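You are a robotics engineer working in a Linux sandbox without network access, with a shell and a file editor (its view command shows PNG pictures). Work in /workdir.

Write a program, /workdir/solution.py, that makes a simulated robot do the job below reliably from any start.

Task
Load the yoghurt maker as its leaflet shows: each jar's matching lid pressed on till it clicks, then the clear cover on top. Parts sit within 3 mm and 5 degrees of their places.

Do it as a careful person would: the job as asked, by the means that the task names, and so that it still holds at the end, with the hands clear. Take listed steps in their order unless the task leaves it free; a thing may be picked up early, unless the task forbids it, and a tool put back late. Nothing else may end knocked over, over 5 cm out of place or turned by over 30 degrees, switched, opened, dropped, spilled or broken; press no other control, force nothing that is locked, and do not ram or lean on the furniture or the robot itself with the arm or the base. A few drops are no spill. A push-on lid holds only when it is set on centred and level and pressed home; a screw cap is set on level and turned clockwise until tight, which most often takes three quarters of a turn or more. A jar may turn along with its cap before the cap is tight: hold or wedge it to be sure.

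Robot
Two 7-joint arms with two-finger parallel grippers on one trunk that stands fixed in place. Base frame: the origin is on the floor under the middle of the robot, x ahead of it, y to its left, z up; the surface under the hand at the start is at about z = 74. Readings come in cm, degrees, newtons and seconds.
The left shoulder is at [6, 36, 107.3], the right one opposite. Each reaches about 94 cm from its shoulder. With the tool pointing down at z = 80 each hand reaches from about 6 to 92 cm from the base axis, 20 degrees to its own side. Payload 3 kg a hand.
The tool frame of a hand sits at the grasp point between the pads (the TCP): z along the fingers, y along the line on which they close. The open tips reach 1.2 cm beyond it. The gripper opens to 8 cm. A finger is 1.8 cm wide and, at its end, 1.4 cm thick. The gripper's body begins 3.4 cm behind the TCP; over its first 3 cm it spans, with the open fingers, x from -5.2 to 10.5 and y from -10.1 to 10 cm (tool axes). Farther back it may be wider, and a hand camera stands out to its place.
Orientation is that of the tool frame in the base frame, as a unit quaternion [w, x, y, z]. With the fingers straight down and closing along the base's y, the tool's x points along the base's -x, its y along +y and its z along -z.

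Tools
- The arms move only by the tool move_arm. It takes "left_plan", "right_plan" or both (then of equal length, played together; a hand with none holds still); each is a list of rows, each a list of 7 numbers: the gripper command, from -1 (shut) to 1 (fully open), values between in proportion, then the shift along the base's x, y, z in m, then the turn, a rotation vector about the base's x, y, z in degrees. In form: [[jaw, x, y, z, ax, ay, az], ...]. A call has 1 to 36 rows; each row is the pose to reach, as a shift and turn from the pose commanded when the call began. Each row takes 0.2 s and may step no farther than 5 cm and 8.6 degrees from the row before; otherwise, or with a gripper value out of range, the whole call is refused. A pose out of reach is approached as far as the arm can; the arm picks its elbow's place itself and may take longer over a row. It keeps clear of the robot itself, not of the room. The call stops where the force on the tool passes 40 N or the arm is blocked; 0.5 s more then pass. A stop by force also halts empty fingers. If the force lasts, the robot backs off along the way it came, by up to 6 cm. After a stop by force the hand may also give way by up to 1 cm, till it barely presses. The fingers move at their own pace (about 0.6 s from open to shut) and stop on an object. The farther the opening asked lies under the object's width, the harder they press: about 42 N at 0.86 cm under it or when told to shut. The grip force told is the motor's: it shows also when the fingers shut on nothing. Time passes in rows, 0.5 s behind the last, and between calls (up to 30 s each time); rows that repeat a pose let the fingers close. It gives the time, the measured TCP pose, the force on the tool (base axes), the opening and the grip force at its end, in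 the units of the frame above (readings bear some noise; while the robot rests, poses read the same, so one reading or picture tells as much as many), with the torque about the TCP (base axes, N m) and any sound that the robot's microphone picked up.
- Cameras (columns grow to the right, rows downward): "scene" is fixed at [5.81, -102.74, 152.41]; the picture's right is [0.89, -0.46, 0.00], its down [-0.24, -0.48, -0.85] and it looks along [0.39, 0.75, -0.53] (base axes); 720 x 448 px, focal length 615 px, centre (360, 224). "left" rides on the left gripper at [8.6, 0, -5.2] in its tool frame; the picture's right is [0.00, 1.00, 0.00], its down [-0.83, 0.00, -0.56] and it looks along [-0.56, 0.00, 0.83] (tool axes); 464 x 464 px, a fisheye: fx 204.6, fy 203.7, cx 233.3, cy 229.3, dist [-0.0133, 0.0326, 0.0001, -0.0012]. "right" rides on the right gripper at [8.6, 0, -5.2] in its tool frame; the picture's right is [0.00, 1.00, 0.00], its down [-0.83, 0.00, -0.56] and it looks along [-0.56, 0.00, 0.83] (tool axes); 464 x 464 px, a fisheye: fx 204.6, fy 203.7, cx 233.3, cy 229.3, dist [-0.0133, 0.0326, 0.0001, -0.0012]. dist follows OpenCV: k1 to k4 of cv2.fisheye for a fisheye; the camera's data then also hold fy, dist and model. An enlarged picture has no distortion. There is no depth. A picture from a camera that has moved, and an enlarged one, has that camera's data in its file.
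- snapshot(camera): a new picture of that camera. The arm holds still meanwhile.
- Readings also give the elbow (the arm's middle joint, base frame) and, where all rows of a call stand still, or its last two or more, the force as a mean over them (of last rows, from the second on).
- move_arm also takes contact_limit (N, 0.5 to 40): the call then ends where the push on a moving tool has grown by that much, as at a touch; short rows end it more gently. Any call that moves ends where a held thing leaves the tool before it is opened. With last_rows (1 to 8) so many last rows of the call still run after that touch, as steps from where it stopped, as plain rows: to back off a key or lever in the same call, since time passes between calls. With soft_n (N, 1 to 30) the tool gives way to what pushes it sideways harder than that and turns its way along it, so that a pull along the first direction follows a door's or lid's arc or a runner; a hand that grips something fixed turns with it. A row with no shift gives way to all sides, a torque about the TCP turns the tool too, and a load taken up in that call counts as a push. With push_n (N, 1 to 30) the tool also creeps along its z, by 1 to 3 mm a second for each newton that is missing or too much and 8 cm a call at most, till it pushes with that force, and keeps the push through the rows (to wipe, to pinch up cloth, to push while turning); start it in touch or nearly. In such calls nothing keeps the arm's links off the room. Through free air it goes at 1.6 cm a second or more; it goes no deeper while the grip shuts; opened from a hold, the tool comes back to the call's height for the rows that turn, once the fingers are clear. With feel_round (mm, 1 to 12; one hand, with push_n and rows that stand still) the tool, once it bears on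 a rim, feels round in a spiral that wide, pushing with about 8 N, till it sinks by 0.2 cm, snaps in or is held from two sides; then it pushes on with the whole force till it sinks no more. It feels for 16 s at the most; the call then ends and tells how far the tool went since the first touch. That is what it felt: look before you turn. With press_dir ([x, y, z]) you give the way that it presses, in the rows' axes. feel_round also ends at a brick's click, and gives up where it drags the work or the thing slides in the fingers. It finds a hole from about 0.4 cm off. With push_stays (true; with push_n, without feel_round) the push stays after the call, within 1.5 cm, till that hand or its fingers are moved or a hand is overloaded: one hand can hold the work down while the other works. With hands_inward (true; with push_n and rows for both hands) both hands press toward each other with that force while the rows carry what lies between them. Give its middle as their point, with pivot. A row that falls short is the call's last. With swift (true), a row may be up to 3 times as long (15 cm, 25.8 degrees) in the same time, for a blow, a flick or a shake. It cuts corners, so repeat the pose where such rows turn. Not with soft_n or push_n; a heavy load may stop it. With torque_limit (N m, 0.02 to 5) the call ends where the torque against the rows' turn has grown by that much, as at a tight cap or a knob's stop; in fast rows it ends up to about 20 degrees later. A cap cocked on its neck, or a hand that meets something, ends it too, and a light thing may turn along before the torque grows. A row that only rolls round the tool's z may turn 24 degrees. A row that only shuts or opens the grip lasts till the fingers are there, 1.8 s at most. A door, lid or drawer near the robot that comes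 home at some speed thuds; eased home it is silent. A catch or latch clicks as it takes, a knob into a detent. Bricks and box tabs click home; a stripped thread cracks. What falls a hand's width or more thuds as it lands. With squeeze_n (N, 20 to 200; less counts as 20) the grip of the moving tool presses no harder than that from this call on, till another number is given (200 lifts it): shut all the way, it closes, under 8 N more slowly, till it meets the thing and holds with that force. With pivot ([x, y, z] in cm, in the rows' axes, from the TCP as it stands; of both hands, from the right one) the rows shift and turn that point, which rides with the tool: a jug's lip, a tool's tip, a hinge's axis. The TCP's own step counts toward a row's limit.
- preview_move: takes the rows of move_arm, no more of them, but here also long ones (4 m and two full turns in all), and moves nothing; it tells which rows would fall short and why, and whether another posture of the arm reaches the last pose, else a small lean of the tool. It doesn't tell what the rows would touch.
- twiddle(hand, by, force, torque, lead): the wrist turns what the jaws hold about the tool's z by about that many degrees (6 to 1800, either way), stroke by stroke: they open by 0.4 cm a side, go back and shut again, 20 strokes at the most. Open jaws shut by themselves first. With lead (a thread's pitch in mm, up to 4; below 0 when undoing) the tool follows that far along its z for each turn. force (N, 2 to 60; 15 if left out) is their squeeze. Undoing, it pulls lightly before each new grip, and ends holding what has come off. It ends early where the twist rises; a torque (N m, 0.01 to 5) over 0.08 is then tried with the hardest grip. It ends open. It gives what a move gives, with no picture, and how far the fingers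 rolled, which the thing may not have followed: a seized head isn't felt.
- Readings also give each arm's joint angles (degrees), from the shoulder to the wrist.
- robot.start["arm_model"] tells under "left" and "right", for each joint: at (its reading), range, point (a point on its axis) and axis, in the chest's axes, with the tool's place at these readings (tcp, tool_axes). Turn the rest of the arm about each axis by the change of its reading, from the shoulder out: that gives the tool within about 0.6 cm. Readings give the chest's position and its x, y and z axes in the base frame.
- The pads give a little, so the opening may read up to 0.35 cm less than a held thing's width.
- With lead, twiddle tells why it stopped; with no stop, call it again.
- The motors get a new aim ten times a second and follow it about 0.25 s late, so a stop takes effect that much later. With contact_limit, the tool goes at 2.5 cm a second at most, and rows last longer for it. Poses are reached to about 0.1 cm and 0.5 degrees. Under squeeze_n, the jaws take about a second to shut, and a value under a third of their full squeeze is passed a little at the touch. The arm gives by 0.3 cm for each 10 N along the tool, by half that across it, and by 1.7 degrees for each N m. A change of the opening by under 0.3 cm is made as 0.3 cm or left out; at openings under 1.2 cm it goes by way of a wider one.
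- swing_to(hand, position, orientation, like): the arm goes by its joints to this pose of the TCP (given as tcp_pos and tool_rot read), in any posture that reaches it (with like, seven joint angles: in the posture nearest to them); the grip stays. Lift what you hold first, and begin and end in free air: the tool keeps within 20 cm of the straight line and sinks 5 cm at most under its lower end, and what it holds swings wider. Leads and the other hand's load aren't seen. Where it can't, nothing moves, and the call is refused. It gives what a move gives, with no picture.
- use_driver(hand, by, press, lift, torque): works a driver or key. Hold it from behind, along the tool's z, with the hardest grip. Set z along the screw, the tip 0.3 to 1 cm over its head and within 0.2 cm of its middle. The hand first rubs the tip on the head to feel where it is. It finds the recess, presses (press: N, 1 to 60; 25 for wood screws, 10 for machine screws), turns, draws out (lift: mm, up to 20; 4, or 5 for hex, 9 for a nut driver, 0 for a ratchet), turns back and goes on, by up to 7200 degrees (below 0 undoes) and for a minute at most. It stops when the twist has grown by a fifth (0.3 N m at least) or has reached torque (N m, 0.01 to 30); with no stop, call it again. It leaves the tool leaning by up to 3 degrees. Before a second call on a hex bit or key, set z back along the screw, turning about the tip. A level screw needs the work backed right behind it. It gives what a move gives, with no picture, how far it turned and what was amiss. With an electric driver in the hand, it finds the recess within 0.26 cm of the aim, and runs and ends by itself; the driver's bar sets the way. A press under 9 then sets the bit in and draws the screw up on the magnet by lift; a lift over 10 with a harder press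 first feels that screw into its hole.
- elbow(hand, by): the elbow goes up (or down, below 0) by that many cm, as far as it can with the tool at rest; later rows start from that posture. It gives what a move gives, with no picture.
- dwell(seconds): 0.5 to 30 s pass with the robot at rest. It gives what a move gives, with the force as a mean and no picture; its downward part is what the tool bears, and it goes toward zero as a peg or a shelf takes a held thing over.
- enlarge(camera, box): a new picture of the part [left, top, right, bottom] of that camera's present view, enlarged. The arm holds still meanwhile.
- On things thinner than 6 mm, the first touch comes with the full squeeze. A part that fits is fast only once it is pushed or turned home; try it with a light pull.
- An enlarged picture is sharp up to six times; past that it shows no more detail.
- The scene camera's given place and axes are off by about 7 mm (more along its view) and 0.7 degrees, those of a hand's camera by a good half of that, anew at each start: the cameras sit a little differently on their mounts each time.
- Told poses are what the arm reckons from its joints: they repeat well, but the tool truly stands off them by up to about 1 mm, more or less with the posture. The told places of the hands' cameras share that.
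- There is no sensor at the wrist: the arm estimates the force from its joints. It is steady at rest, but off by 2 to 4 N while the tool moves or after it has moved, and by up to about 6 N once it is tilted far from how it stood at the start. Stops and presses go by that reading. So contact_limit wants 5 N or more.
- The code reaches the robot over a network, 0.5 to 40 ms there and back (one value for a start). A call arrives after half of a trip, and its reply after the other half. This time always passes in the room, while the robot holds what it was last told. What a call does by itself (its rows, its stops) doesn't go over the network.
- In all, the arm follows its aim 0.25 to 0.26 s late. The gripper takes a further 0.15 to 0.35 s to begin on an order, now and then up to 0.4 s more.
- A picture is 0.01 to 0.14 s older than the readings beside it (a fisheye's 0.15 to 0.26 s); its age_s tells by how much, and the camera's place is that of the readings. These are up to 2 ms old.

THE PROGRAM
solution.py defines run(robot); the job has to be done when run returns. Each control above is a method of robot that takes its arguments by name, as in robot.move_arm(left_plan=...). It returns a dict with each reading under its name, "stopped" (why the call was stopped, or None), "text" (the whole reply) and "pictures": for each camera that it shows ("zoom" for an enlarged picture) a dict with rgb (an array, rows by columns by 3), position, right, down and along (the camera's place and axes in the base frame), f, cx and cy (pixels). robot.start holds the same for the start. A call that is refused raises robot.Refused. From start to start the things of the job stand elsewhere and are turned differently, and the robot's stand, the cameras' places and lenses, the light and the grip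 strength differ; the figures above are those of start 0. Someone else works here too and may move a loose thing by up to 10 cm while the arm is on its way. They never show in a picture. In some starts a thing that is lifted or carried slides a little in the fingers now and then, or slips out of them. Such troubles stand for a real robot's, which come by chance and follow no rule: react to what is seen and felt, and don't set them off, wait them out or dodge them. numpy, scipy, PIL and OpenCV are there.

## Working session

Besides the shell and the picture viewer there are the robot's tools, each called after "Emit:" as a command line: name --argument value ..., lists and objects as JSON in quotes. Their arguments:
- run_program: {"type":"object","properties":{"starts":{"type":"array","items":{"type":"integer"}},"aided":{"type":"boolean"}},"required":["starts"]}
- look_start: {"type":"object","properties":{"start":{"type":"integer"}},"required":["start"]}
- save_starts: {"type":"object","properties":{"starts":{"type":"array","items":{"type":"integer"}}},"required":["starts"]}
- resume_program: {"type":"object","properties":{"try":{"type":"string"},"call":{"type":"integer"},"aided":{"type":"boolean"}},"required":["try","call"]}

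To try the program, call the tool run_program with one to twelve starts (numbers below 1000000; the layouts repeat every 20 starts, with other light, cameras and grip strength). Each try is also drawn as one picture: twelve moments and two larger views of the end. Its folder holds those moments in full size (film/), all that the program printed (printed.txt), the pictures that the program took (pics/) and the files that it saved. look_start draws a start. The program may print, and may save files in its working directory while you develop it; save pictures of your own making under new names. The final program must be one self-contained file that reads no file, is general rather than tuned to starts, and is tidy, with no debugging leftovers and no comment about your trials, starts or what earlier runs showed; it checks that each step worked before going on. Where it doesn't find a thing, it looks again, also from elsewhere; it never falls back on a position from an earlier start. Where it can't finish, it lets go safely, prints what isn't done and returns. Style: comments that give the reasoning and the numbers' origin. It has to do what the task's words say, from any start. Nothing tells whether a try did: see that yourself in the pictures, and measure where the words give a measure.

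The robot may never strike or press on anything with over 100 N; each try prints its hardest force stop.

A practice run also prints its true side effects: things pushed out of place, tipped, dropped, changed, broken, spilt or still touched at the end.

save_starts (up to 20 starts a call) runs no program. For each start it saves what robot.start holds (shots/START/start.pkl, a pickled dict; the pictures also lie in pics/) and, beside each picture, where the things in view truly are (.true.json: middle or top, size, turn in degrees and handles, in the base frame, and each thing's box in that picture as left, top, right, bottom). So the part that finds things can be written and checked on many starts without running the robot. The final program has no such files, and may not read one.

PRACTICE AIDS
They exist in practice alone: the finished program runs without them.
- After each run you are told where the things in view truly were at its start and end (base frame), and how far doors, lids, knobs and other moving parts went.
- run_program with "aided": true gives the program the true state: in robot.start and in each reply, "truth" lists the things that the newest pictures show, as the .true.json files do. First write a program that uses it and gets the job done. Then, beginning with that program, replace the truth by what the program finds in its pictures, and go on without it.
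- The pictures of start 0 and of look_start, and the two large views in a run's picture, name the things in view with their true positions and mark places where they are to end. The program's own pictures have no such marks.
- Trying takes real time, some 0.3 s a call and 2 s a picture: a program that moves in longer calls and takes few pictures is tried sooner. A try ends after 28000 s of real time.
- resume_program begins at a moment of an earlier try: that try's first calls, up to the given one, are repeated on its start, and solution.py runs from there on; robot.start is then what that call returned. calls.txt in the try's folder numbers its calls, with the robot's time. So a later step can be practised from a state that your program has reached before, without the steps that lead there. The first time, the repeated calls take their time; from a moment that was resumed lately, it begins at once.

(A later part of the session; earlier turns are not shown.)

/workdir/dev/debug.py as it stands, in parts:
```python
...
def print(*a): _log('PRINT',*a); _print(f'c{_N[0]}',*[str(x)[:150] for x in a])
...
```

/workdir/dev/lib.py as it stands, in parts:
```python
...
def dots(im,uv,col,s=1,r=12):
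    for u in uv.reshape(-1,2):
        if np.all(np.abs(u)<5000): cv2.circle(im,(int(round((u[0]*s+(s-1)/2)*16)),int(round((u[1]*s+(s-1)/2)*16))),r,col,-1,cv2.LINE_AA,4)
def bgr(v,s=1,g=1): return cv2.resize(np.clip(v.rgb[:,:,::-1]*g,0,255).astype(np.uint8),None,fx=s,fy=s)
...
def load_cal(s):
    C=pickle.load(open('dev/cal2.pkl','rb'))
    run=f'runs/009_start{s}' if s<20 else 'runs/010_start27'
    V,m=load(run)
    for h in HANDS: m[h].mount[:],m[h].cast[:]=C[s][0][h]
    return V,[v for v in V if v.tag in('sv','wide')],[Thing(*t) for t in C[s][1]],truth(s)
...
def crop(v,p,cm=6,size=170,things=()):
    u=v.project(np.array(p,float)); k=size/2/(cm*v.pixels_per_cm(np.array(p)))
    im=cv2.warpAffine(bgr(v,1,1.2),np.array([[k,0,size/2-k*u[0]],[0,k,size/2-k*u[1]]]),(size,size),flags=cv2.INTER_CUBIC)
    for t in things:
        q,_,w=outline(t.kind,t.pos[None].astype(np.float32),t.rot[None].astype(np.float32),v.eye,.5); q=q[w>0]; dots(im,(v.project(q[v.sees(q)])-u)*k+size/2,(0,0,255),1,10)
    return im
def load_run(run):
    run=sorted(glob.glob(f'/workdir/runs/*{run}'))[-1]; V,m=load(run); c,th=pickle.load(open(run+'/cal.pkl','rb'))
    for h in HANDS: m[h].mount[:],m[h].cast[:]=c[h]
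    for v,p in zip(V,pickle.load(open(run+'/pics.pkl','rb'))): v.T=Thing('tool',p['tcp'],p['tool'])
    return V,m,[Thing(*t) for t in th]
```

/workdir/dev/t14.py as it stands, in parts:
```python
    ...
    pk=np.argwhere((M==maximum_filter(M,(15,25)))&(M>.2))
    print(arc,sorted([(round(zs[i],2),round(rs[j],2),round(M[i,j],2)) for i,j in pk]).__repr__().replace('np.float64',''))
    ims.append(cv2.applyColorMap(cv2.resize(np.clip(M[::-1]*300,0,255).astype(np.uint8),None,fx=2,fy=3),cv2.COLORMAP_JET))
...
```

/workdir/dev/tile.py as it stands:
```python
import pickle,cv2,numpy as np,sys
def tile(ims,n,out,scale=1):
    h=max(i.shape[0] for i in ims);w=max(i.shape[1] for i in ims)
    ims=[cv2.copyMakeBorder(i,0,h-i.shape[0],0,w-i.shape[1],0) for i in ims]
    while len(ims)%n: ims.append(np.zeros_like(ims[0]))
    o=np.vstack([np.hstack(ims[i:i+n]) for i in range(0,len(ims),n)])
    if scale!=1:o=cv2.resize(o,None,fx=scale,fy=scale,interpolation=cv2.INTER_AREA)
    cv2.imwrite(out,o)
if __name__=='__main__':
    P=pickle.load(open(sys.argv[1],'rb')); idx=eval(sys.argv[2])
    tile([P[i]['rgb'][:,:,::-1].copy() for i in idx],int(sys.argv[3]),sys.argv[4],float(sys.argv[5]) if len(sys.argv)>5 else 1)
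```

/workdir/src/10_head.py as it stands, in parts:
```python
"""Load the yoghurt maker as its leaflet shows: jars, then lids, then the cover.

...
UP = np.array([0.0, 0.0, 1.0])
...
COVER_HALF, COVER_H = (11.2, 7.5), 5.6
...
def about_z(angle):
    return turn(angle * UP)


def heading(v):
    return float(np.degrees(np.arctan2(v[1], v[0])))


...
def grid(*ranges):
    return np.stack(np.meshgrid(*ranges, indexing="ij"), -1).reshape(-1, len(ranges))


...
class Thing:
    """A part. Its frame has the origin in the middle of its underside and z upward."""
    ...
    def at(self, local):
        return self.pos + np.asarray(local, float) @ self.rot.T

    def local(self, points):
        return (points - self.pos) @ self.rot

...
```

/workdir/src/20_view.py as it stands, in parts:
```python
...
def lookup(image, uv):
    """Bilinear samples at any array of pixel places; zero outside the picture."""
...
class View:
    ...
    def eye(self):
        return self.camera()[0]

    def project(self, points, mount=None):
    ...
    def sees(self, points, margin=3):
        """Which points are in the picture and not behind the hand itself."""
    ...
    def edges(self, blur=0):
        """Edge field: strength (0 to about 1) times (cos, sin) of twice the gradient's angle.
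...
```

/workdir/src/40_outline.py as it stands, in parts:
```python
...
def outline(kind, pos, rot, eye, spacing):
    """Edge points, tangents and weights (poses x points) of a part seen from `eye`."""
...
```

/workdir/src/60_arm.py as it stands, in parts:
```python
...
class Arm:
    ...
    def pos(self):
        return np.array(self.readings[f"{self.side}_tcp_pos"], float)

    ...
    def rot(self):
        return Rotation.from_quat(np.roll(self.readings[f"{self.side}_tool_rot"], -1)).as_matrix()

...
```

```bash
cd /workdir; cat > dev/lg <<'E'
#!/bin/sh
# usage: dev/lg RUN from to [width]
awk -v a=$2 -v b=$3 '{c=substr($1,2)+0; if(c>=a&&c<=b||$1!~/^c[0-9]/)print}' /workdir/runs/$1/log.txt | sed 's/  */ /g' | cut -c1-${4:-200}
E
chmod +x dev/lg; dev/lg 014_start14 388 420; echo; dev/lg 014_start4 336 420 ; echo; dev/lg 014_start3 175 204;  dev/lg 014_start3 240 290; dev/lg 014_start3 325 370
```

```text
c388 p110 t604 TRUTH white jar lid [59.40, 16.00, 83.20] 123.00 0
c390 p110 t608 confirmed <carry right cover [ 65.03 -17.42 82.3 ] [23. -0. 0.] -> [63.66 8.74 86.53] [23. -0. 0.] c0.0>
c394 p112 t613 standing <cover [ 65.21 -17.4 75.2 ] lean 0.0 yaw 93.0 s0.59>
c394 p112 t613 look_closely <cover [ 65.21 -17.4 75.2 ] lean 0.0 yaw 93.0 s0.59>
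c395 p112 t613 confirmed <carry right cover [ 65.21 -17.4 82.3 ] [23. -0. 0.] -> [63.66 8.74 86.53] [23. -0. 0.] c0.0>
c398 p113 t617 standing <cover [ 65.12 -17.48 75.2 ] lean 0.0 yaw 92.1 s0.53>
c400 p113 t621 take <hold <cover [ 0. -0.03 7.18] lean 179.8 yaw 109.8 s0.59> gap 2.72 F35.9>
c401 p113 t622 TRUTH clear cover [65.20, -17.40, 90.60] -86.00 0
c402 p113 t625 TRUTH clear cover [63.70, 8.80, 90.70] -86.00 0
c404 p115 t625 measure None <cover [-0.02 -0. 7.31] lean 179.7 yaw 110.0 s0.52> <cover [63.61 8.78 86.66] lean 0.5 yaw 93.2 s0.52> 2.72
c405 p116 t625 fit_maker <maker [63.6 8.77 75.23] lean 0.0 yaw -87.0 s0.48>
c405 p116 t625 aim <cover [63.6 8.77 79.43] lean 0.0 yaw 93.2 s0.00>
c406 p116 t627 TRUTH clear cover [63.60, 8.80, 90.60] -86.00 1
c407 p116 t628 TRUTH clear cover [63.70, 8.80, 84.90] -86.00 1
c408 p116 t630 TRUTH clear cover [63.60, 8.70, 84.90] -86.00 0
c409 p116 t634 reply move_arm stopped in row 18 (right hand): the force on the tool changed by as much as was asked; the []
c409 p116 t634 TRUTH clear cover [63.60, 8.80, 83.10] -86.00 0
c409 p116 t634 lower None <cover [63.61 8.79 79.06] lean 0.2 yaw 93.2 s0.52> [63.56 8.75 86.37] 2.72
c410 p116 t635 TRUTH clear cover [63.60, 8.70, 83.10] -86.00 0
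c412 p117 t637 standing <cover [63.34 8.61 79.43] lean 0.0 yaw -84.9 s0.40>
c413 p117 t641 PRINT Done: six jars, six clicked lids and the cover.
c413 p117 t641 cpu 44.65 elbow 42.52

c336 p93 t501 reply move_arm stopped in row 21 (left hand): the force on the tool changed by as much as was asked; the [heard: snap]
c336 p93 t501 TRUTH white yoghurt jar [69.20, 19.30, 80.50] 123.00 0
c336 p93 t501 TRUTH white jar lid [69.20, 19.30, 83.20] -101.00 0
c336 p93 t501 press True
c337 p93 t502 TRUTH pink yoghurt jar [70.20, 11.90, 80.50] 145.00 0
c337 p93 t502 TRUTH pink jar lid [70.20, 11.90, 83.20] -149.00 0
c339 p93 t506 confirmed <carry right cover [ 77.45 -13.52 82.57] [28. 25. 0.] -> [73.97 12.49 86.81] [28. 25. 0.] c1.7>
c343 p95 t511 standing <cover [ 77.27 -13.7 75.2 ] lean 0.0 yaw 98.3 s0.58>
c343 p95 t511 look_closely <cover [ 77.27 -13.7 75.2 ] lean 0.0 yaw 98.3 s0.58>
c344 p95 t511 confirmed <carry right cover [ 77.43 -13.61 82.57] [28. 25. 0.] -> [73.97 12.49 86.81] [28. 25. 0.] c1.7>
c348 p96 t516 standing <cover [ 77.24 -13.65 75.2 ] lean 0.0 yaw 97.9 s0.53>
c350 p96 t520 take <hold <cover [ 3.29 -0. 6.71] lean 155.1 yaw 108.3 s0.58> gap 2.73 F30.3>
c351 p96 t522 TRUTH clear cover [77.40, -13.70, 90.30] -82.00 0
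c352 p96 t524 TRUTH clear cover [74.00, 12.50, 90.30] -82.00 0
c354 p98 t524 measure None <cover [4.62 0.22 6.07] lean 145.3 yaw 107.6 s0.37> <cover [72.49 11.92 86.43] lean 9.5 yaw 98.2 s0.37> 2.73
c355 p99 t524 fit_maker <maker [73.74 12.21 75.24] lean 0.0 yaw -82.3 s0.37>
c355 p99 t524 aim <cover [73.74 12.21 79.44] lean 0.0 yaw 98.1 s0.00>
c356 p99 t526 TRUTH clear cover [74.60, 12.60, 90.40] -82.00 10
c357 p99 t528 TRUTH clear cover [74.20, 12.50, 84.90] -82.00 2
c358 p99 t532 reply move_arm stopped in row 16 (right hand): the force on the tool changed by as much as was asked; the []
c358 p99 t532 TRUTH clear cover [74.30, 12.50, 83.50] -82.00 3
c358 p99 t532 lower None <cover [73.73 12.29 79.4 ] lean 0.3 yaw 98.2 s0.37> [74.02 12.45 87.03] 2.73
c361 p100 t534 standing <cover [74.01 12.4 79.44] lean 0.0 yaw -84.8 s0.37>
c363 p100 t541 untwist right [ 25. -28. -24. 132. -11. 74. 7.] [ 3. -26. -5. 132. -2. 73. -1.] [-0.06 -0.01 -0.02]
c363 p100 t541 PRINT Done: six jars, six clicked lids and the cover.
c363 p100 t541 cpu 29.72 elbow 42.59

c175 p57 t290 standing <white jar [79.42 17.77 76.32] lean 72.0 yaw -17.7 s0.45>
c177 p57 t295 take <hold <white jar [ 3.51 -0.01 0.74] lean 100.0 yaw -136.7 s0.56> gap 5.12 F43.7>
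c178 p57 t297 TRUTH white yoghurt jar [82.20, 18.30, 91.00] 90.00 71
c179 p57 t300 TRUTH white yoghurt jar [58.80, 29.80, 91.20] 90.00 89
c180 p58 t300 measure None <white jar [ 3.55 -0.11 0.72] lean 100.2 yaw -137.4 s0.58> <white jar [55.76 29.73 91.11] lean 89.6 yaw -86.9 s0.58> 5.12
c181 p58 t301 TRUTH white yoghurt jar [58.80, 29.90, 91.30] 90.00 89
c182 p58 t303 TRUTH white yoghurt jar [58.70, 30.00, 79.40] 90.00 89
c183 p58 t304 TRUTH white yoghurt jar [58.80, 29.90, 79.40] 90.00 89
c184 p58 t308 reply move_arm stopped in row 16 (left hand): the force on the tool changed by as much as was asked; the []
c184 p58 t308 TRUTH white yoghurt jar [58.80, 29.90, 77.80] 90.00 90
c184 p58 t308 lower None <white jar [55.78 29.79 77.68] lean 89.9 yaw -88.3 s0.58> [59.4 29.92 77.76] 5.12
c185 p58 t309 TRUTH white yoghurt jar [58.80, 30.30, 77.80] 90.00 90
c187 p58 t311 confirmed <carry left white jar [60.19 29.85 78.09] [ 0. -40. 0.] -> [62.44 2.84 81.86] [-30. 50. 0.] c5.4>
c191 p60 t315 standing <white jar [58.61 30.2 75.2 ] lean 0.0 yaw 0.0 s0.14>
c191 p60 t315 hunt <jar [55.76 30.22 77.85] lean 90.9 yaw -92.1 s0.59>
c191 p60 t315 look_closely <white jar [55.75 30.23 77.86] lean 90.9 yaw -173.8 s0.59>
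c192 p60 t315 confirmed <carry left white jar [60.2 30.24 78.08] [ 0. -41. -0.] -> [62.44 2.84 81.86] [-30. 50. 0.] c5.4>
c195 p61 t319 standing <white jar [55.75 30.26 77.86] lean 90.9 yaw -173.8 s0.65>
c197 p61 t324 take <hold <white jar [ 3.2 -0. 3.15] lean 129.9 yaw -180.0 s0.59> gap 5.12 F44.2>
c198 p61 t326 TRUTH white yoghurt jar [58.80, 30.20, 90.80] 90.00 90
c199 p61 t331 TRUTH white yoghurt jar [62.80, 2.70, 89.90] 22.00 1
c200 p62 t331 measure None <white jar [ 3.04 -0.05 3.31] lean 130.6 yaw 179.9 s0.56> <white jar [62.84 2.57 86.81] lean 0.6 yaw -30.2 s0.56> 5.12
c201 p62 t331 TRUTH white yoghurt jar [62.80, 2.70, 89.80] 22.00 1
c201 p63 t331 fit_maker <maker [70.61 -0.03 75.22] lean 0.0 yaw 7.7 s0.37>
c201 p63 t331 aim <white jar [62.68 2.68 77.42] lean 0.0 yaw 0.0 s0.00>
c202 p63 t333 TRUTH white yoghurt jar [62.70, 2.70, 89.80] 22.00 1
c203 p63 t334 reply move_arm [left hand out of reach, approached as far as the arm can: row 2 (row 2: joint 6 at its end (1 is at the shoulder); short by 1.6 cm and 0.0 degrees)]
c203 p63 t334 TRUTH white yoghurt jar [62.70, 2.90, 86.60] 22.00 1
c204 p63 t334 reply move_arm [left hand out of reach, approached as far as the arm can: row 1 (row 1: joint 6 at its end (1 is at the shoulder); short by 1.2 cm and 0.0 degrees)]
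c204 p63 t334 TRUTH white yoghurt jar [62.70, 2.70, 86.10] 22.00 1
c204 p63 t334 PRINT Looking again: the left hand falls short of its aim
c244 p77 t408 fit_maker <maker [70.62 -0.08 75.22] lean 0.0 yaw 7.0 s0.87>
c244 p77 t408 hunt <lid [ 49.48 -36.97 74.77] lean 18.0 yaw 140.9 s0.68>
c244 p77 t408 hunt <jar [55.7 30.4 77.85] lean 91.1 yaw -95.8 s0.41>
c246 p77 t427 untwist right [ 15. -26. -15. 132. -7. 73. 3.] [ 2. -25. -4. 132. -2. 73. -1.] [-0.03 -0.02 -0.01]
c256 p81 t444 untwist left [ 20. -27. -19. 132. -9. 74. 6.] [ -1. -25. -1. 132. -1. 73. -2.] [-0.01 0.02 -0.02]
c259 p82 t449 untwist right [ 18. 11. 16. 124. 6. 58. 30.] [ 28. 11. 6. 124. 8. 59. 28.] [0.01 0. 0.01]
c265 p85 t456 hunt <lid [ 49.46 -36.98 74.6 ] lean 17.6 yaw 18.4 s0.64>
c265 p85 t456 take_stock None [<cover [ 70.95 -23.53 75.2 ] lean 0.0 yaw 95.0 s0.61>, <pink lid [45.53 25.89 75.2 ] lean 0.0 yaw 0.0 s0.75>, <white lid [ 53.64 -13.3 75.2 ] lean 0.0 yaw 0.0 s0.73>, <w
c267 p85 t466 untwist right [ 21. -27. -20. 132. -9. 73. 6.] [ 3. -25. -5. 132. -2. 72. -1.] [0.02 0. 0. ]
c268 p85 t466 confirmed <carry left white jar [60.15 30.34 78.06] [ -1. -41. -0.] -> [62.47 2.88 81.86] [-30. 50. 0.] c5.4>
c272 p87 t471 standing <white jar [58.67 30.41 75.2 ] lean 0.0 yaw -95.8 s0.13>
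c272 p87 t471 hunt <jar [55.82 30.46 77.8 ] lean 91.4 yaw 146.8 s0.51>
c272 p87 t471 look_closely <white jar [55.81 30.46 77.81] lean 91.4 yaw -96.9 s0.51>
c273 p87 t471 confirmed <carry left white jar [60.26 30.42 77.99] [ -0. -41. 0.] -> [62.47 2.88 81.86] [-30. 50. 0.] c5.5>
c277 p88 t477 standing <white jar [55.77 30.44 77.81] lean 91.4 yaw -96.9 s0.59>
c279 p88 t482 TRUTH white yoghurt jar [58.80, 30.40, 77.80] 89.00 90
c279 p88 t482 take <hold <white jar [3.24 0.02 3.1 ] lean 130.2 yaw -162.0 s0.51> gap 5.16 F43.8>
c280 p88 t484 TRUTH white yoghurt jar [58.70, 30.40, 91.00] 89.00 90
c281 p88 t488 TRUTH white yoghurt jar [62.70, 2.80, 89.70] 19.00 2
c282 p89 t488 measure None <white jar [ 3.17 -0.06 3.2 ] lean 131.5 yaw -162.4 s0.56> <white jar [62.8 2.65 86.68] lean 1.7 yaw -41.9 s0.56> 5.16
c283 p90 t488 fit_maker <maker [70.74 0.26 75.22] lean 0.0 yaw 10.1 s0.35>
c283 p90 t488 aim <white jar [62.7 2.64 77.42] lean 0.0 yaw 0.0 s0.00>
c284 p90 t490 TRUTH white yoghurt jar [62.70, 2.80, 89.80] 19.00 1
c285 p90 t491 TRUTH white yoghurt jar [62.80, 2.70, 83.30] 19.00 0
c286 p90 t492 TRUTH white yoghurt jar [62.80, 2.70, 83.40] 19.00 0
c287 p90 t495 reply move_arm [left hand out of reach, approached as far as the arm can: row 9 (row 9: joint 6 at its end (1 is at the shoulder); short by 0.3 cm and 1.0 degrees)]
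c287 p90 t495 TRUTH white yoghurt jar [62.90, 2.70, 82.40] 19.00 1
c287 p90 t495 PRINT Looking again: nothing bears the white jar where it should
c289 p90 t501 TRUTH white yoghurt jar [58.90, 30.40, 91.00] 90.00 90
c290 p90 t509 TRUTH white yoghurt jar [58.90, 30.50, 80.20] 90.00 90
c326 p104 t568 fit_maker <maker [70.61 -0.09 75.22] lean 0.0 yaw 7.0 s0.93>
c326 p104 t568 hunt <lid [ 49.45 -36.98 74.7 ] lean 18.0 yaw -33.6 s0.68>
c326 p104 t568 hunt <jar [55.76 30.88 77.8 ] lean 90.8 yaw -93.8 s0.41>
c328 p104 t588 untwist right [ 26. -28. -24. 132. -12. 74. 8.] [ 3. -25. -5. 132. -2. 73. -0.] [-0.03 -0.02 -0.06]
c338 p108 t605 untwist left [ 20. -27. -19. 132. -9. 74. 5.] [ -1. -25. -2. 132. -1. 73. -2.] [0.01 0. 0.01]
c341 p109 t609 untwist right [ 18. 11. 15. 124. 6. 58. 30.] [ 29. 10. 4. 124. 9. 58. 28.] [ 0. -0.02 0.02]
c347 p112 t617 hunt <lid [ 49.48 -36.95 74.69] lean 17.6 yaw -59.4 s0.63>
c347 p112 t617 take_stock None [<cover [ 70.93 -23.52 75.2 ] lean 0.0 yaw 95.0 s0.60>, <pink lid [45.49 25.93 75.2 ] lean 0.0 yaw 0.0 s0.77>, <white lid [45.13 11.73 75.2 ] lean 0.0 yaw 0.0 s0.73>, <p
c349 p112 t626 untwist right [ 21. -27. -20. 132. -9. 74. 6.] [ 3. -25. -5. 132. -2. 73. -1.] [ 0. -0.01 -0.07]
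c350 p112 t626 confirmed <carry left white jar [60.21 30.79 78.02] [ -1. -41. 0.] -> [62.46 2.87 81.86] [-30. 50. 0.] c5.4>
c354 p114 t632 standing <white jar [58.72 30.9 75.2 ] lean 0.0 yaw -93.8 s0.14>
c354 p114 t632 hunt <jar [55.9 30.97 77.8 ] lean 91.1 yaw -100.2 s0.56>
c354 p114 t632 look_closely <white jar [55.89 30.97 77.81] lean 91.0 yaw -94.1 s0.56>
c355 p114 t632 confirmed <carry left white jar [60.34 30.9 78.01] [ -1. -41. -0.] -> [62.46 2.87 81.86] [-30. 50. 0.] c5.4>
c358 p115 t636 standing <white jar [55.88 30.93 77.81] lean 91.0 yaw -94.1 s0.61>
c360 p115 t642 TRUTH white yoghurt jar [58.90, 30.90, 77.80] 89.00 90
c360 p115 t642 take <hold <white jar [3.26 0.01 3.12] lean 129.8 yaw -153.5 s0.56> gap 5.12 F44.0>
c361 p115 t643 TRUTH white yoghurt jar [58.90, 30.90, 91.00] 89.00 90
c362 p115 t648 TRUTH white yoghurt jar [62.70, 2.80, 89.70] 7.00 1
c363 p116 t648 measure None <white jar [ 3.19 -0.07 3.26] lean 130.7 yaw -153.9 s0.55> <white jar [62.79 2.64 86.66] lean 0.3 yaw -47.9 s0.55> 5.12
c364 p117 t648 fit_maker <maker [70.69 0.15 75.22] lean 0.0 yaw 9.5 s0.45>
c364 p117 t648 aim <white jar [62.68 2.62 77.42] lean 0.0 yaw 0.0 s0.00>
c365 p117 t649 TRUTH white yoghurt jar [62.60, 2.70, 89.70] 7.00 1
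c366 p117 t650 reply move_arm [left hand out of reach, approached as far as the arm can: row 2 (row 2: joint 6 at its end (1 is at the shoulder); short by 0.6 cm and 0.0 degrees)]
c366 p117 t650 TRUTH white yoghurt jar [62.70, 2.70, 85.70] 7.00 1
c367 p117 t651 reply move_arm [left hand out of reach, approached as far as the arm can: row 1 (row 1: joint 6 at its end (1 is at the shoulder); short by 1.9 cm and 0.0 degrees)]
c367 p117 t651 TRUTH white yoghurt jar [62.60, 2.80, 85.30] 7.00 0
c367 p117 t651 PRINT Looking again: the left hand falls short of its aim
c368 p117 t652 TRUTH white yoghurt jar [62.60, 2.80, 89.70] 7.00 0
c369 p117 t657 TRUTH white yoghurt jar [58.90, 30.80, 91.00] 89.00 90
c370 p117 t665 TRUTH white yoghurt jar [59.00, 30.90, 80.40] 88.00 90
```

View /workdir/runs/014_start14/film.png

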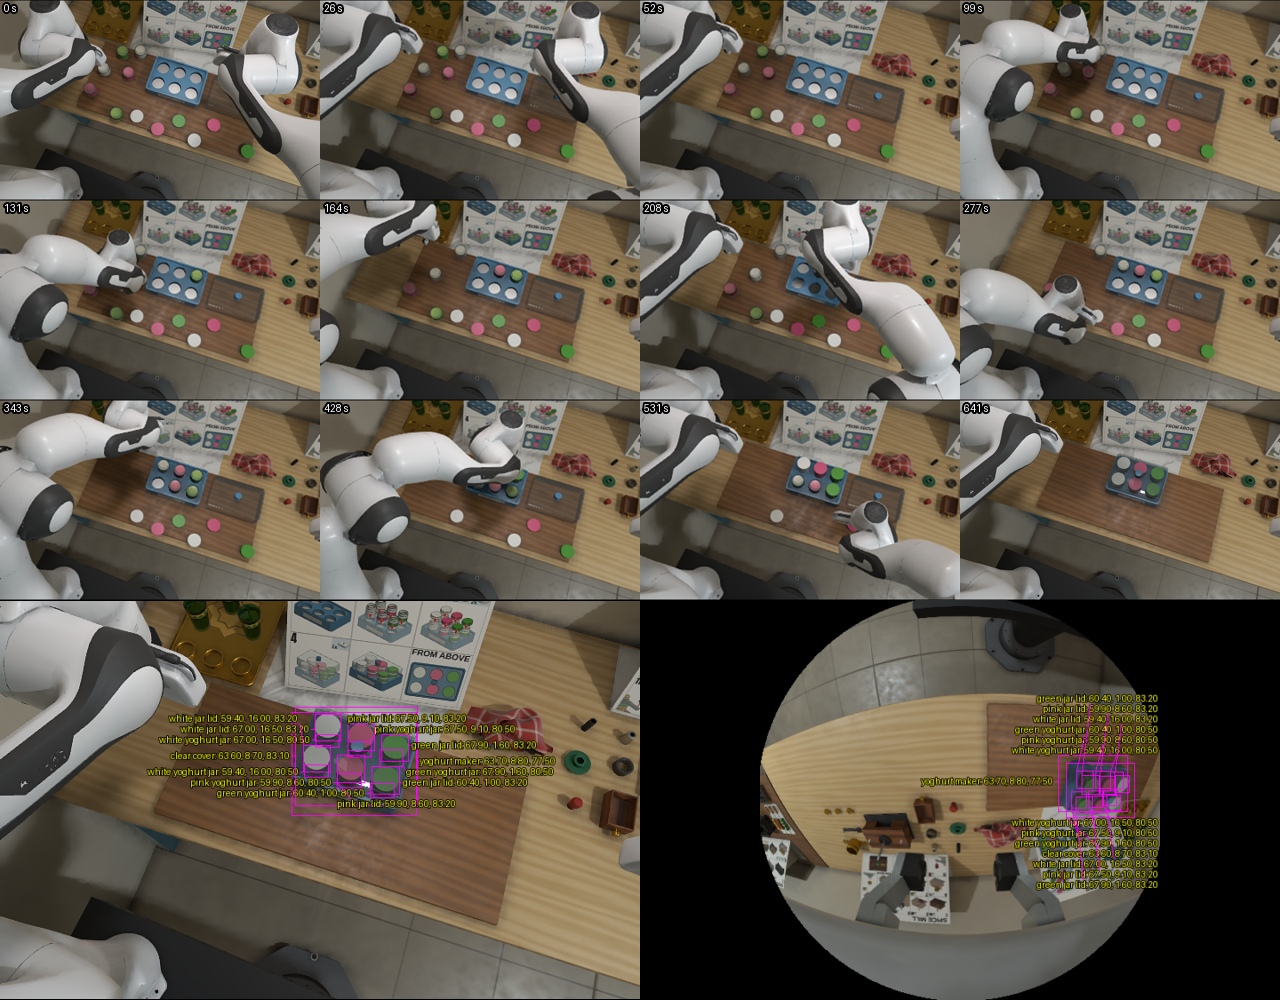

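```bash
cd /workdir && cat > dev/t17.py <<'E'
from lib import *
A,m,F=load_run('014_start14'); B,m,F=load_run('014_start4')
tile([bgr(v,1,1.2) for v in [A[111],A[112],A[113],A[114],A[116],B[95],B[96],B[97],B[99]]],3,'dev/a.png')
E
python3 -B dev/t17.py
```

```text
(no output)
```

View /workdir/dev/a.png

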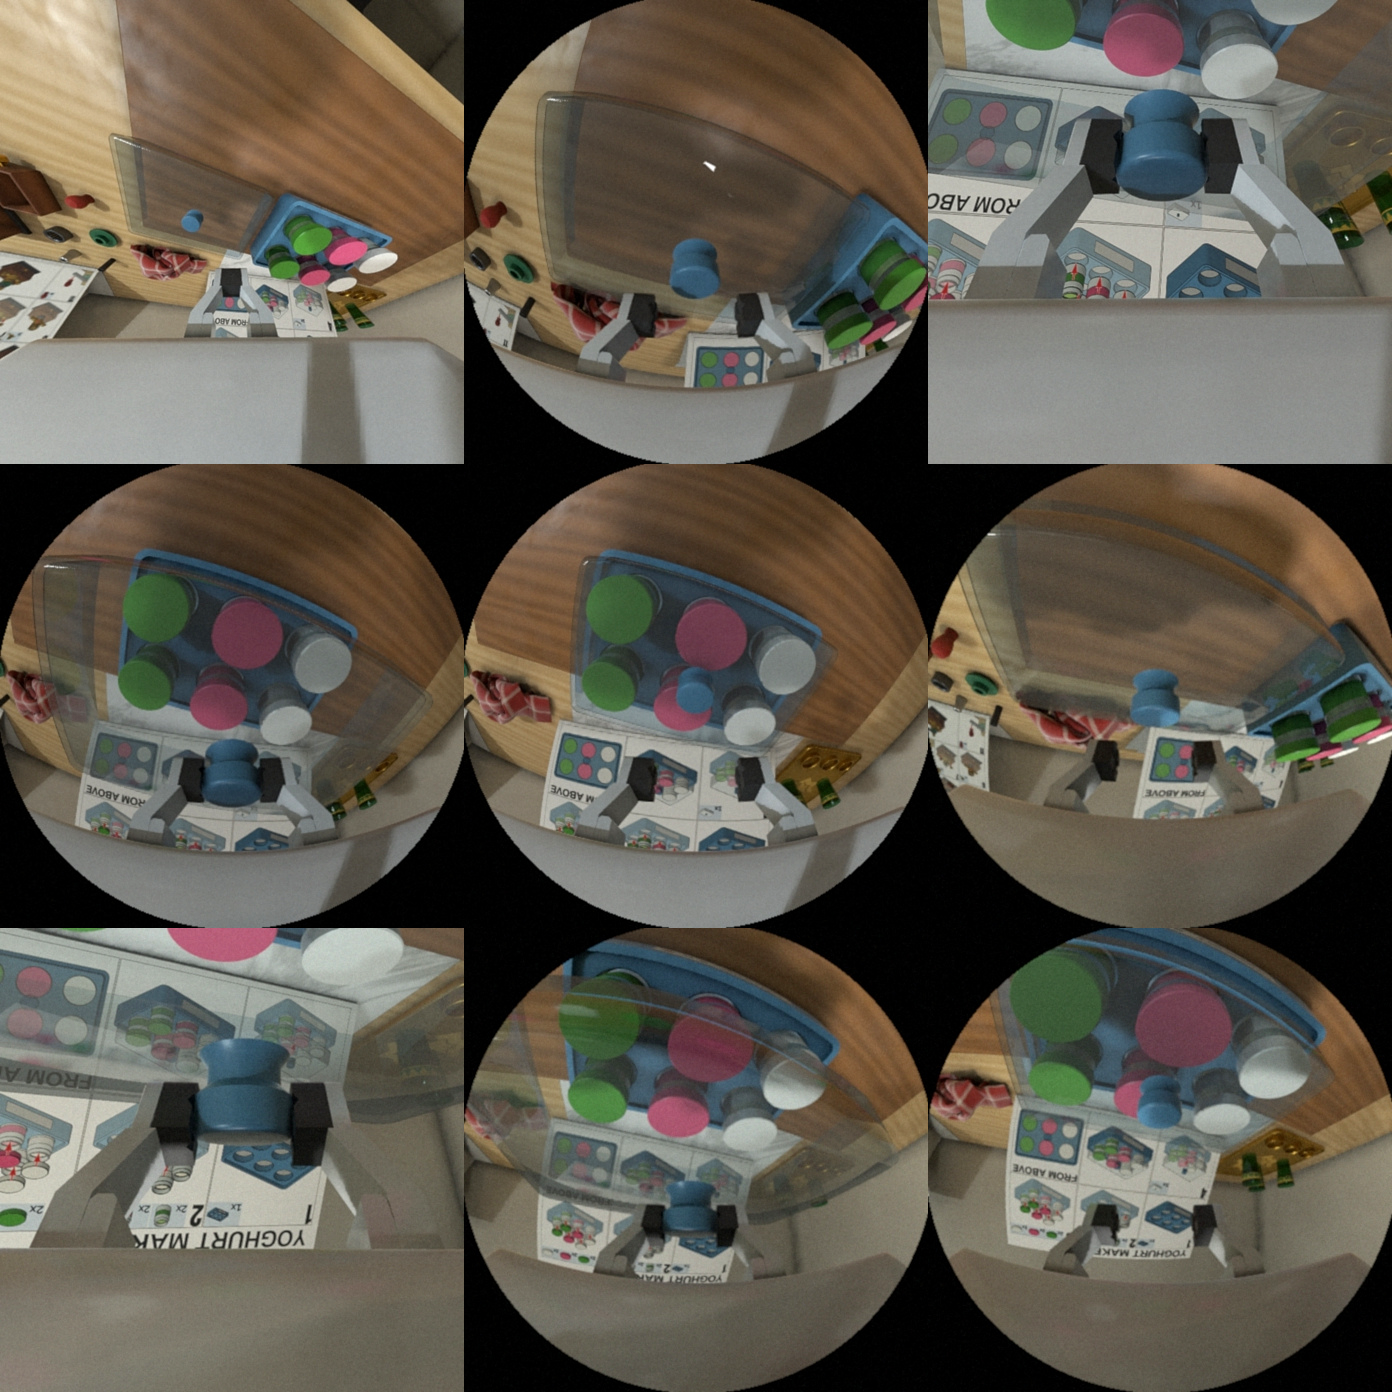

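```bash
cd /workdir && cat > dev/t18.py <<'E'
from lib import *
from scipy.ndimage import maximum_filter
A,m,F=load_run('014_start14'); B,m,F=load_run('014_start4')
C=lambda p,y:Thing('cover',np.array(p,float),about_z(y))
ca,cb=C([65.2,-17.42,75.2],93.2),C([77.3,-13.68,75.2],98.1)
ha=C([63.61,8.78,86.76],93.2); hb=C([73.9,12.45,86.4],98.1)
S=[(A[110],ca),(A[111],ca),(A[112],ca),(A[113],ha),(A[114],ha),(A[116],C([63.6,8.77,79.2],93.2)),(B[93],cb),(B[94],cb),(B[95],cb),(B[96],hb),(B[97],hb)]
if __name__=='__main__':
  ims=[]
  for v,t in [S[2],S[4],S[8],S[10]]:
    e=np.linalg.norm(v.edges(0),axis=-1); im=cv2.resize(cv2.cvtColor(np.clip(e*220,0,255).astype(np.uint8),cv2.COLOR_GRAY2BGR),None,fx=1.6,fy=1.6)
    p,_,w=outline('cover',t.pos[None].astype(np.float32),t.rot[None].astype(np.float32),v.eye,.6); p=p[w>0]; dots(im,v.project(p[v.sees(p)]),(0,0,255),1.6,20); ims.append(im[:640])
  tile(ims,2,'dev/a.png')
  tile([crop(v,t.at([0,0,6.7]),2.2,350,[t]) for v,t in (S[2],S[3],S[8],S[9])],4,'dev/b.png')
E
python3 -B dev/t18.py
```

```text
(no output)
```

View /workdir/dev/a.png

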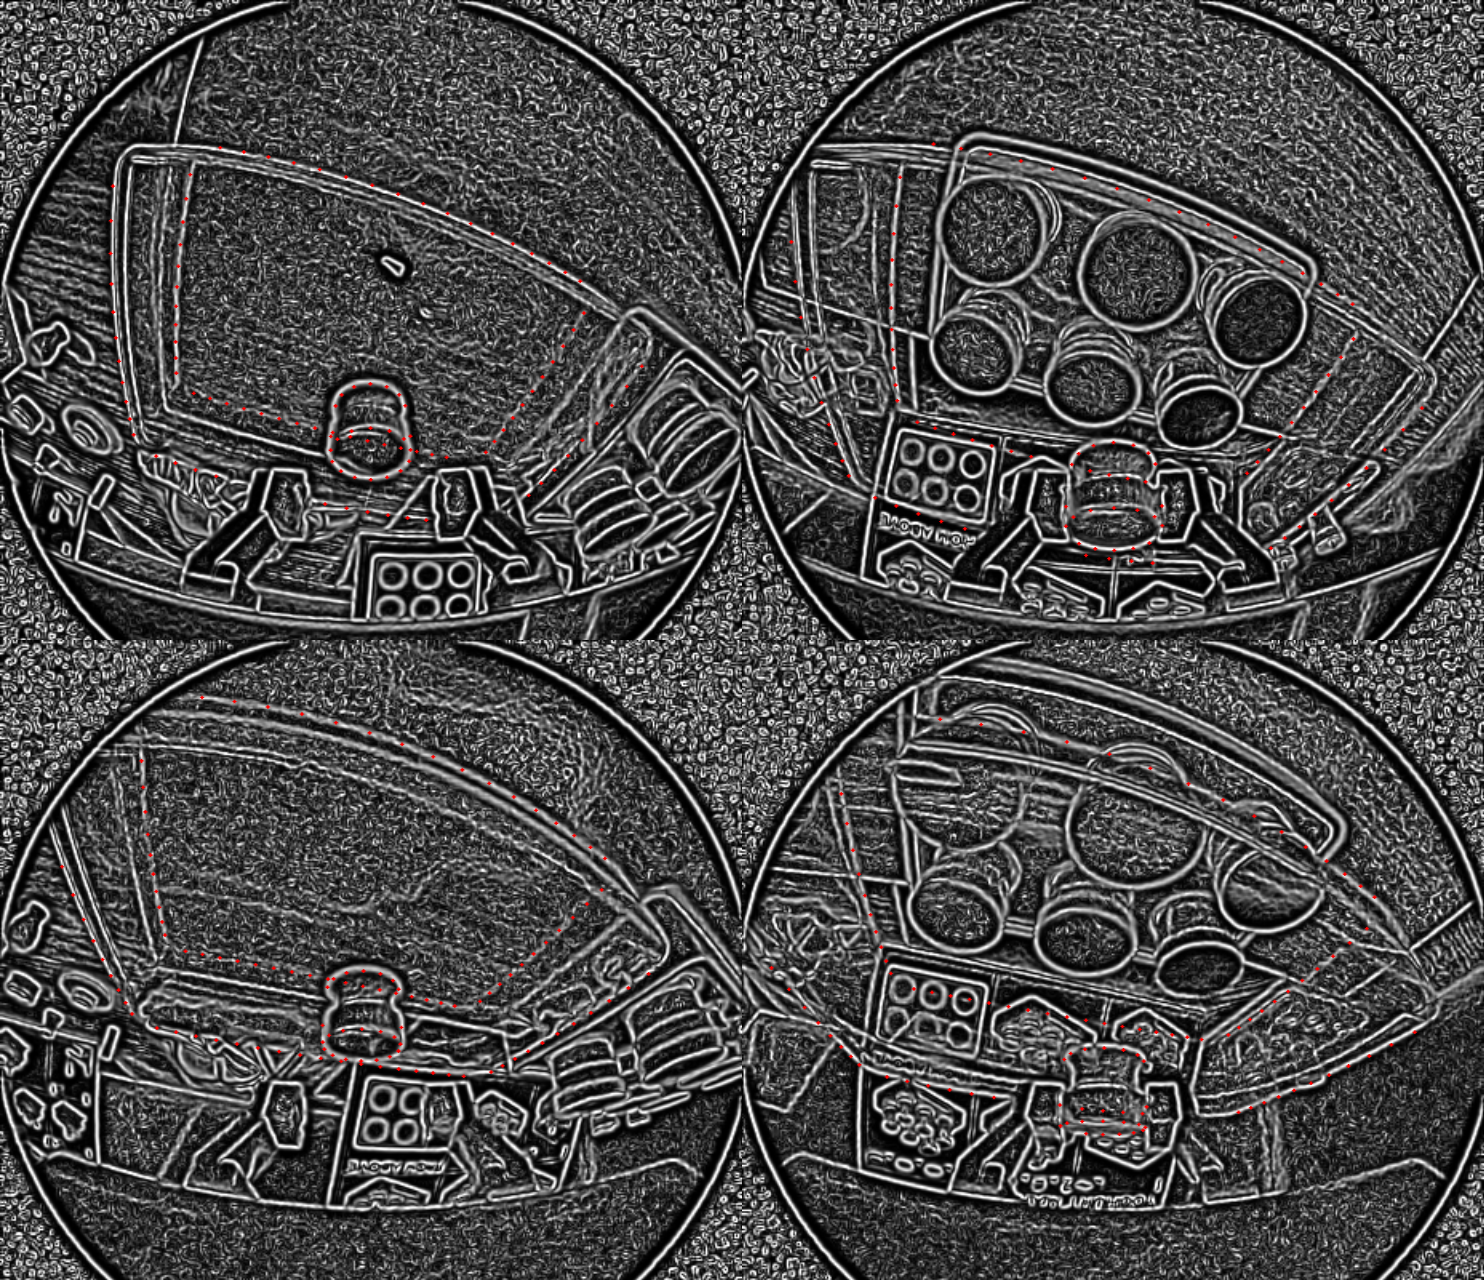

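View /workdir/dev/b.png

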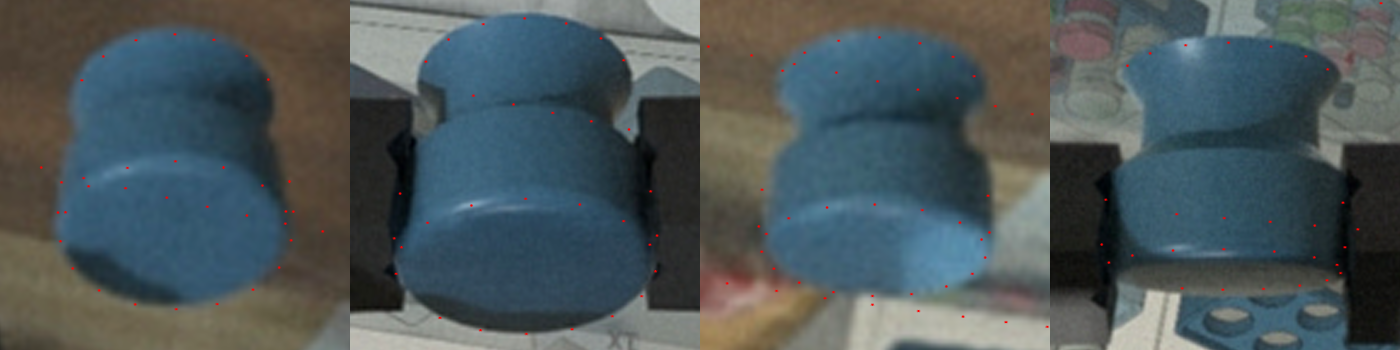

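```bash
cd /workdir && cat > dev/t19.py <<'E'
from t18 import *
ins=np.arange(-.3,1.3,.02); zs=np.arange(-.5,6.2,.02); ims=[]
W=[]
for s in (2,3,7,10,12,18):
    V,Wd,F,T=load_cal(s); t=[x for x in T if 'cover' in x['name']][0]; print(t['centre'],t['yaw'],t.get('size'),F[3].pos,heading(F[3].rot[:,0]),F[0].pos,[x['centre'] for x in T if x['name']=='yoghurt maker'])
    W+=[(v,F[3]) for v in Wd if np.linalg.norm(v.eye-F[3].pos)<45]
for G in (S,W):
  for want in (True,False):
    M=np.zeros((len(zs),len(ins))); n=0
    for v,t in G:
      for k,sg in grid([0,1],[-1,1]):
        out,al=sg*np.eye(3)[k],np.eye(3)[1-k]
        if (t.local(v.eye)@out<COVER_HALF[k])!=want: continue
        s=np.arange(1.5-COVER_HALF[1-k],COVER_HALF[1-k]-1.4,.5)
        P=(zs[:,None,None,None]*UP+(COVER_HALF[k]-ins[None,:,None,None])*out+s[:,None]*al)
        uv=v.project(t.at(P)); du,dv=np.moveaxis(v.project(t.at(P+.02*al))-uv,-1,0); f=lookup(v.edges(0),uv); ok=v.sees(t.at(P))
        M+=(ok*(f[...,0]*(dv*dv-du*du)-f[...,1]*2*du*dv)/(du*du+dv*dv+1e-12)).sum(-1); n=n+ok.sum(-1)
    M/=n
    pk=np.argwhere((M==maximum_filter(M,(11,11)))&(M>.2))
    print(want,sorted([(round(zs[i],2),round(ins[j],2),round(M[i,j],2)) for i,j in pk]).__repr__().replace('np.float64',''))
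    ims.append(cv2.applyColorMap(cv2.resize(np.clip(M[::-1]*400,0,255).astype(np.uint8),None,fx=2.5,fy=2.5),cv2.COLORMAP_JET))
rs=np.arange(.9,1.6,.01); zs=np.arange(5.2,8.2,.02)
for arc in (0,180):
    M=np.zeros((len(zs),len(rs))); G=[S[i] for i in (2,3,4,8,9,10,5)]
    for v,t in G:
        a=np.radians(heading(t.local(v.eye))+arc+np.linspace(-80,80,50)); d=np.stack([np.cos(a),np.sin(a),0*a],-1); tg=np.cross(UP,d)
        P=zs[:,None,None,None]*UP+rs[None,:,None,None]*d
        uv=v.project(t.at(P)); du,dv=np.moveaxis(v.project(t.at(P+.02*tg))-uv,-1,0); f=lookup(v.edges(0),uv)
        M+=((f[...,0]*(dv*dv-du*du)-f[...,1]*2*du*dv)/(du*du+dv*dv)).mean(-1)/len(G)
    pk=np.argwhere((M==maximum_filter(M,(15,25)))&(M>.15))
    print(arc,sorted([(round(zs[i],2),round(rs[j],2),round(M[i,j],2)) for i,j in pk]).__repr__().replace('np.float64',''))
cv2.imwrite('dev/a.png',np.hstack(ims))
E
python3 -B dev/t19.py
```

```text
[73.4, -19.8, 79.1] -78.0 [22.4, 15.0, 7.8] [ 73.33 -19.61  75.2 ] 102.17667488218626 [67.99  5.91 75.16] [[68.0, 5.9, 77.5]]
[71.0, -23.5, 79.1] -85.0 [22.4, 15.0, 7.8] [ 70.86 -23.45  75.2 ] 94.72233910080755 [70.65 -0.06 75.18] [[70.7, -0.1, 77.5]]
[69.9, -30.2, 79.1] -95.0 [22.4, 15.0, 7.8] [ 69.79 -30.13  75.2 ] 84.66375191689148 [72.11 -3.97 75.14] [[72.0, -4.1, 77.5]]
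[68.0, -26.3, 79.1] -90.0 [22.4, 15.0, 7.8] [ 67.82 -26.22  75.2 ] 89.53598624339057 [68.17 -0.1  75.19] [[68.2, -0.1, 77.5]]
[62.2, -28.0, 79.1] -102.0 [22.4, 15.0, 7.8] [ 62.01 -27.96  75.2 ] 77.71722715939617 [67.66 -2.47 75.19] [[67.7, -2.4, 77.5]]
[58.9, -15.1, 79.1] -83.0 [22.4, 15.0, 7.8] [ 58.81 -15.05  75.2 ] 97.68972898316274 [53.46 12.44 75.21] [[53.5, 12.4, 77.5]]
True [((0.24), (0.42), (0.46)), ((1.26), (-0.22), (0.23)), ((2.46), (0.66), (0.24)), ((3.0), (-0.08), (0.31)), ((3.4), (0.7), (0.26)), ((3.74), (0.68), (0.27)), ((3.94), (1.22), (0.21)), ((4.2), (0.8), (0.23)), ((4.48), (0.9), (0.22)), ((4.66), (0.26), (0.38)), ((4.84), (0.38), (0.39)), ((5.4), (0.24), (0.52))]
False [((-0.44), (0.86), (0.41)), ((-0.4), (0.08), (0.7)), ((-0.32), (0.62), (0.38)), ((-0.14), (0.58), (0.38)), ((0.22), (0.84), (0.44)), ((0.6), (0.5), (0.44)), ((1.0), (0.78), (0.39)), ((1.32), (0.44), (0.42)), ((1.68), (0.7), (0.42)), ((1.86), (0.66), (0.42)), ((2.06), (0.4), (0.37)), ((2.18), (-0.02), (0.54)), ((2.44), (0.62), (0.41)), ((2.64), (-0.04), (0.58)), ((2.78), (0.36), (0.4)), ((2.94), (0.58), (0.44)), ((3.08), (0.34), (0.38)), ((3.3), (-0.26), (0.44)), ((3.84), (0.46), (0.5)), ((4.1), (-0.08), (0.38)), ((4.14), (-0.3), (0.34)), ((4.36), (0.24), (0.48)), ((4.38), (-0.1), (0.38)), ((4.5), (-0.12), (0.38)), ((4.68), (0.2), (0.5)), ((4.86), (-0.12), (0.37)), ((5.02), (0.18), (0.45)), ((5.28), (0.14), (0.47)), ((5.34), (-0.12), (0.4)), ((5.6), (-0.14), (0.43)), ((5.74), (0.1), (0.42)), ((5.9), (0.1), (0.43)), ((6.18), (-0.16), (0.39))]
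True [((0.16), (0.34), (0.66)), ((0.86), (-0.3), (0.28)), ((1.14), (-0.08), (0.29)), ((1.9), (0.56), (0.31)), ((2.7), (-0.3), (0.45)), ((3.52), (0.74), (0.31)), ((4.38), (0.86), (0.33)), ((4.46), (-0.06), (0.58)), ((5.14), (0.04), (0.57)), ((5.66), (1.0), (0.44))]
False [((-0.46), (1.0), (0.47)), ((0.02), (0.08), (0.85)), ((0.1), (0.82), (0.47)), ((2.3), (0.66), (0.47)), ((2.66), (0.6), (0.47)), ((4.88), (0.28), (0.54))]
0 [((5.46), (1.36), (0.78)), ((6.42), (0.9), (0.3)), ((6.74), (1.33), (0.45)), ((7.88), (1.29), (0.39))]
180 [((7.5), (1.01), (0.2)), ((7.86), (1.18), (0.73))]
```

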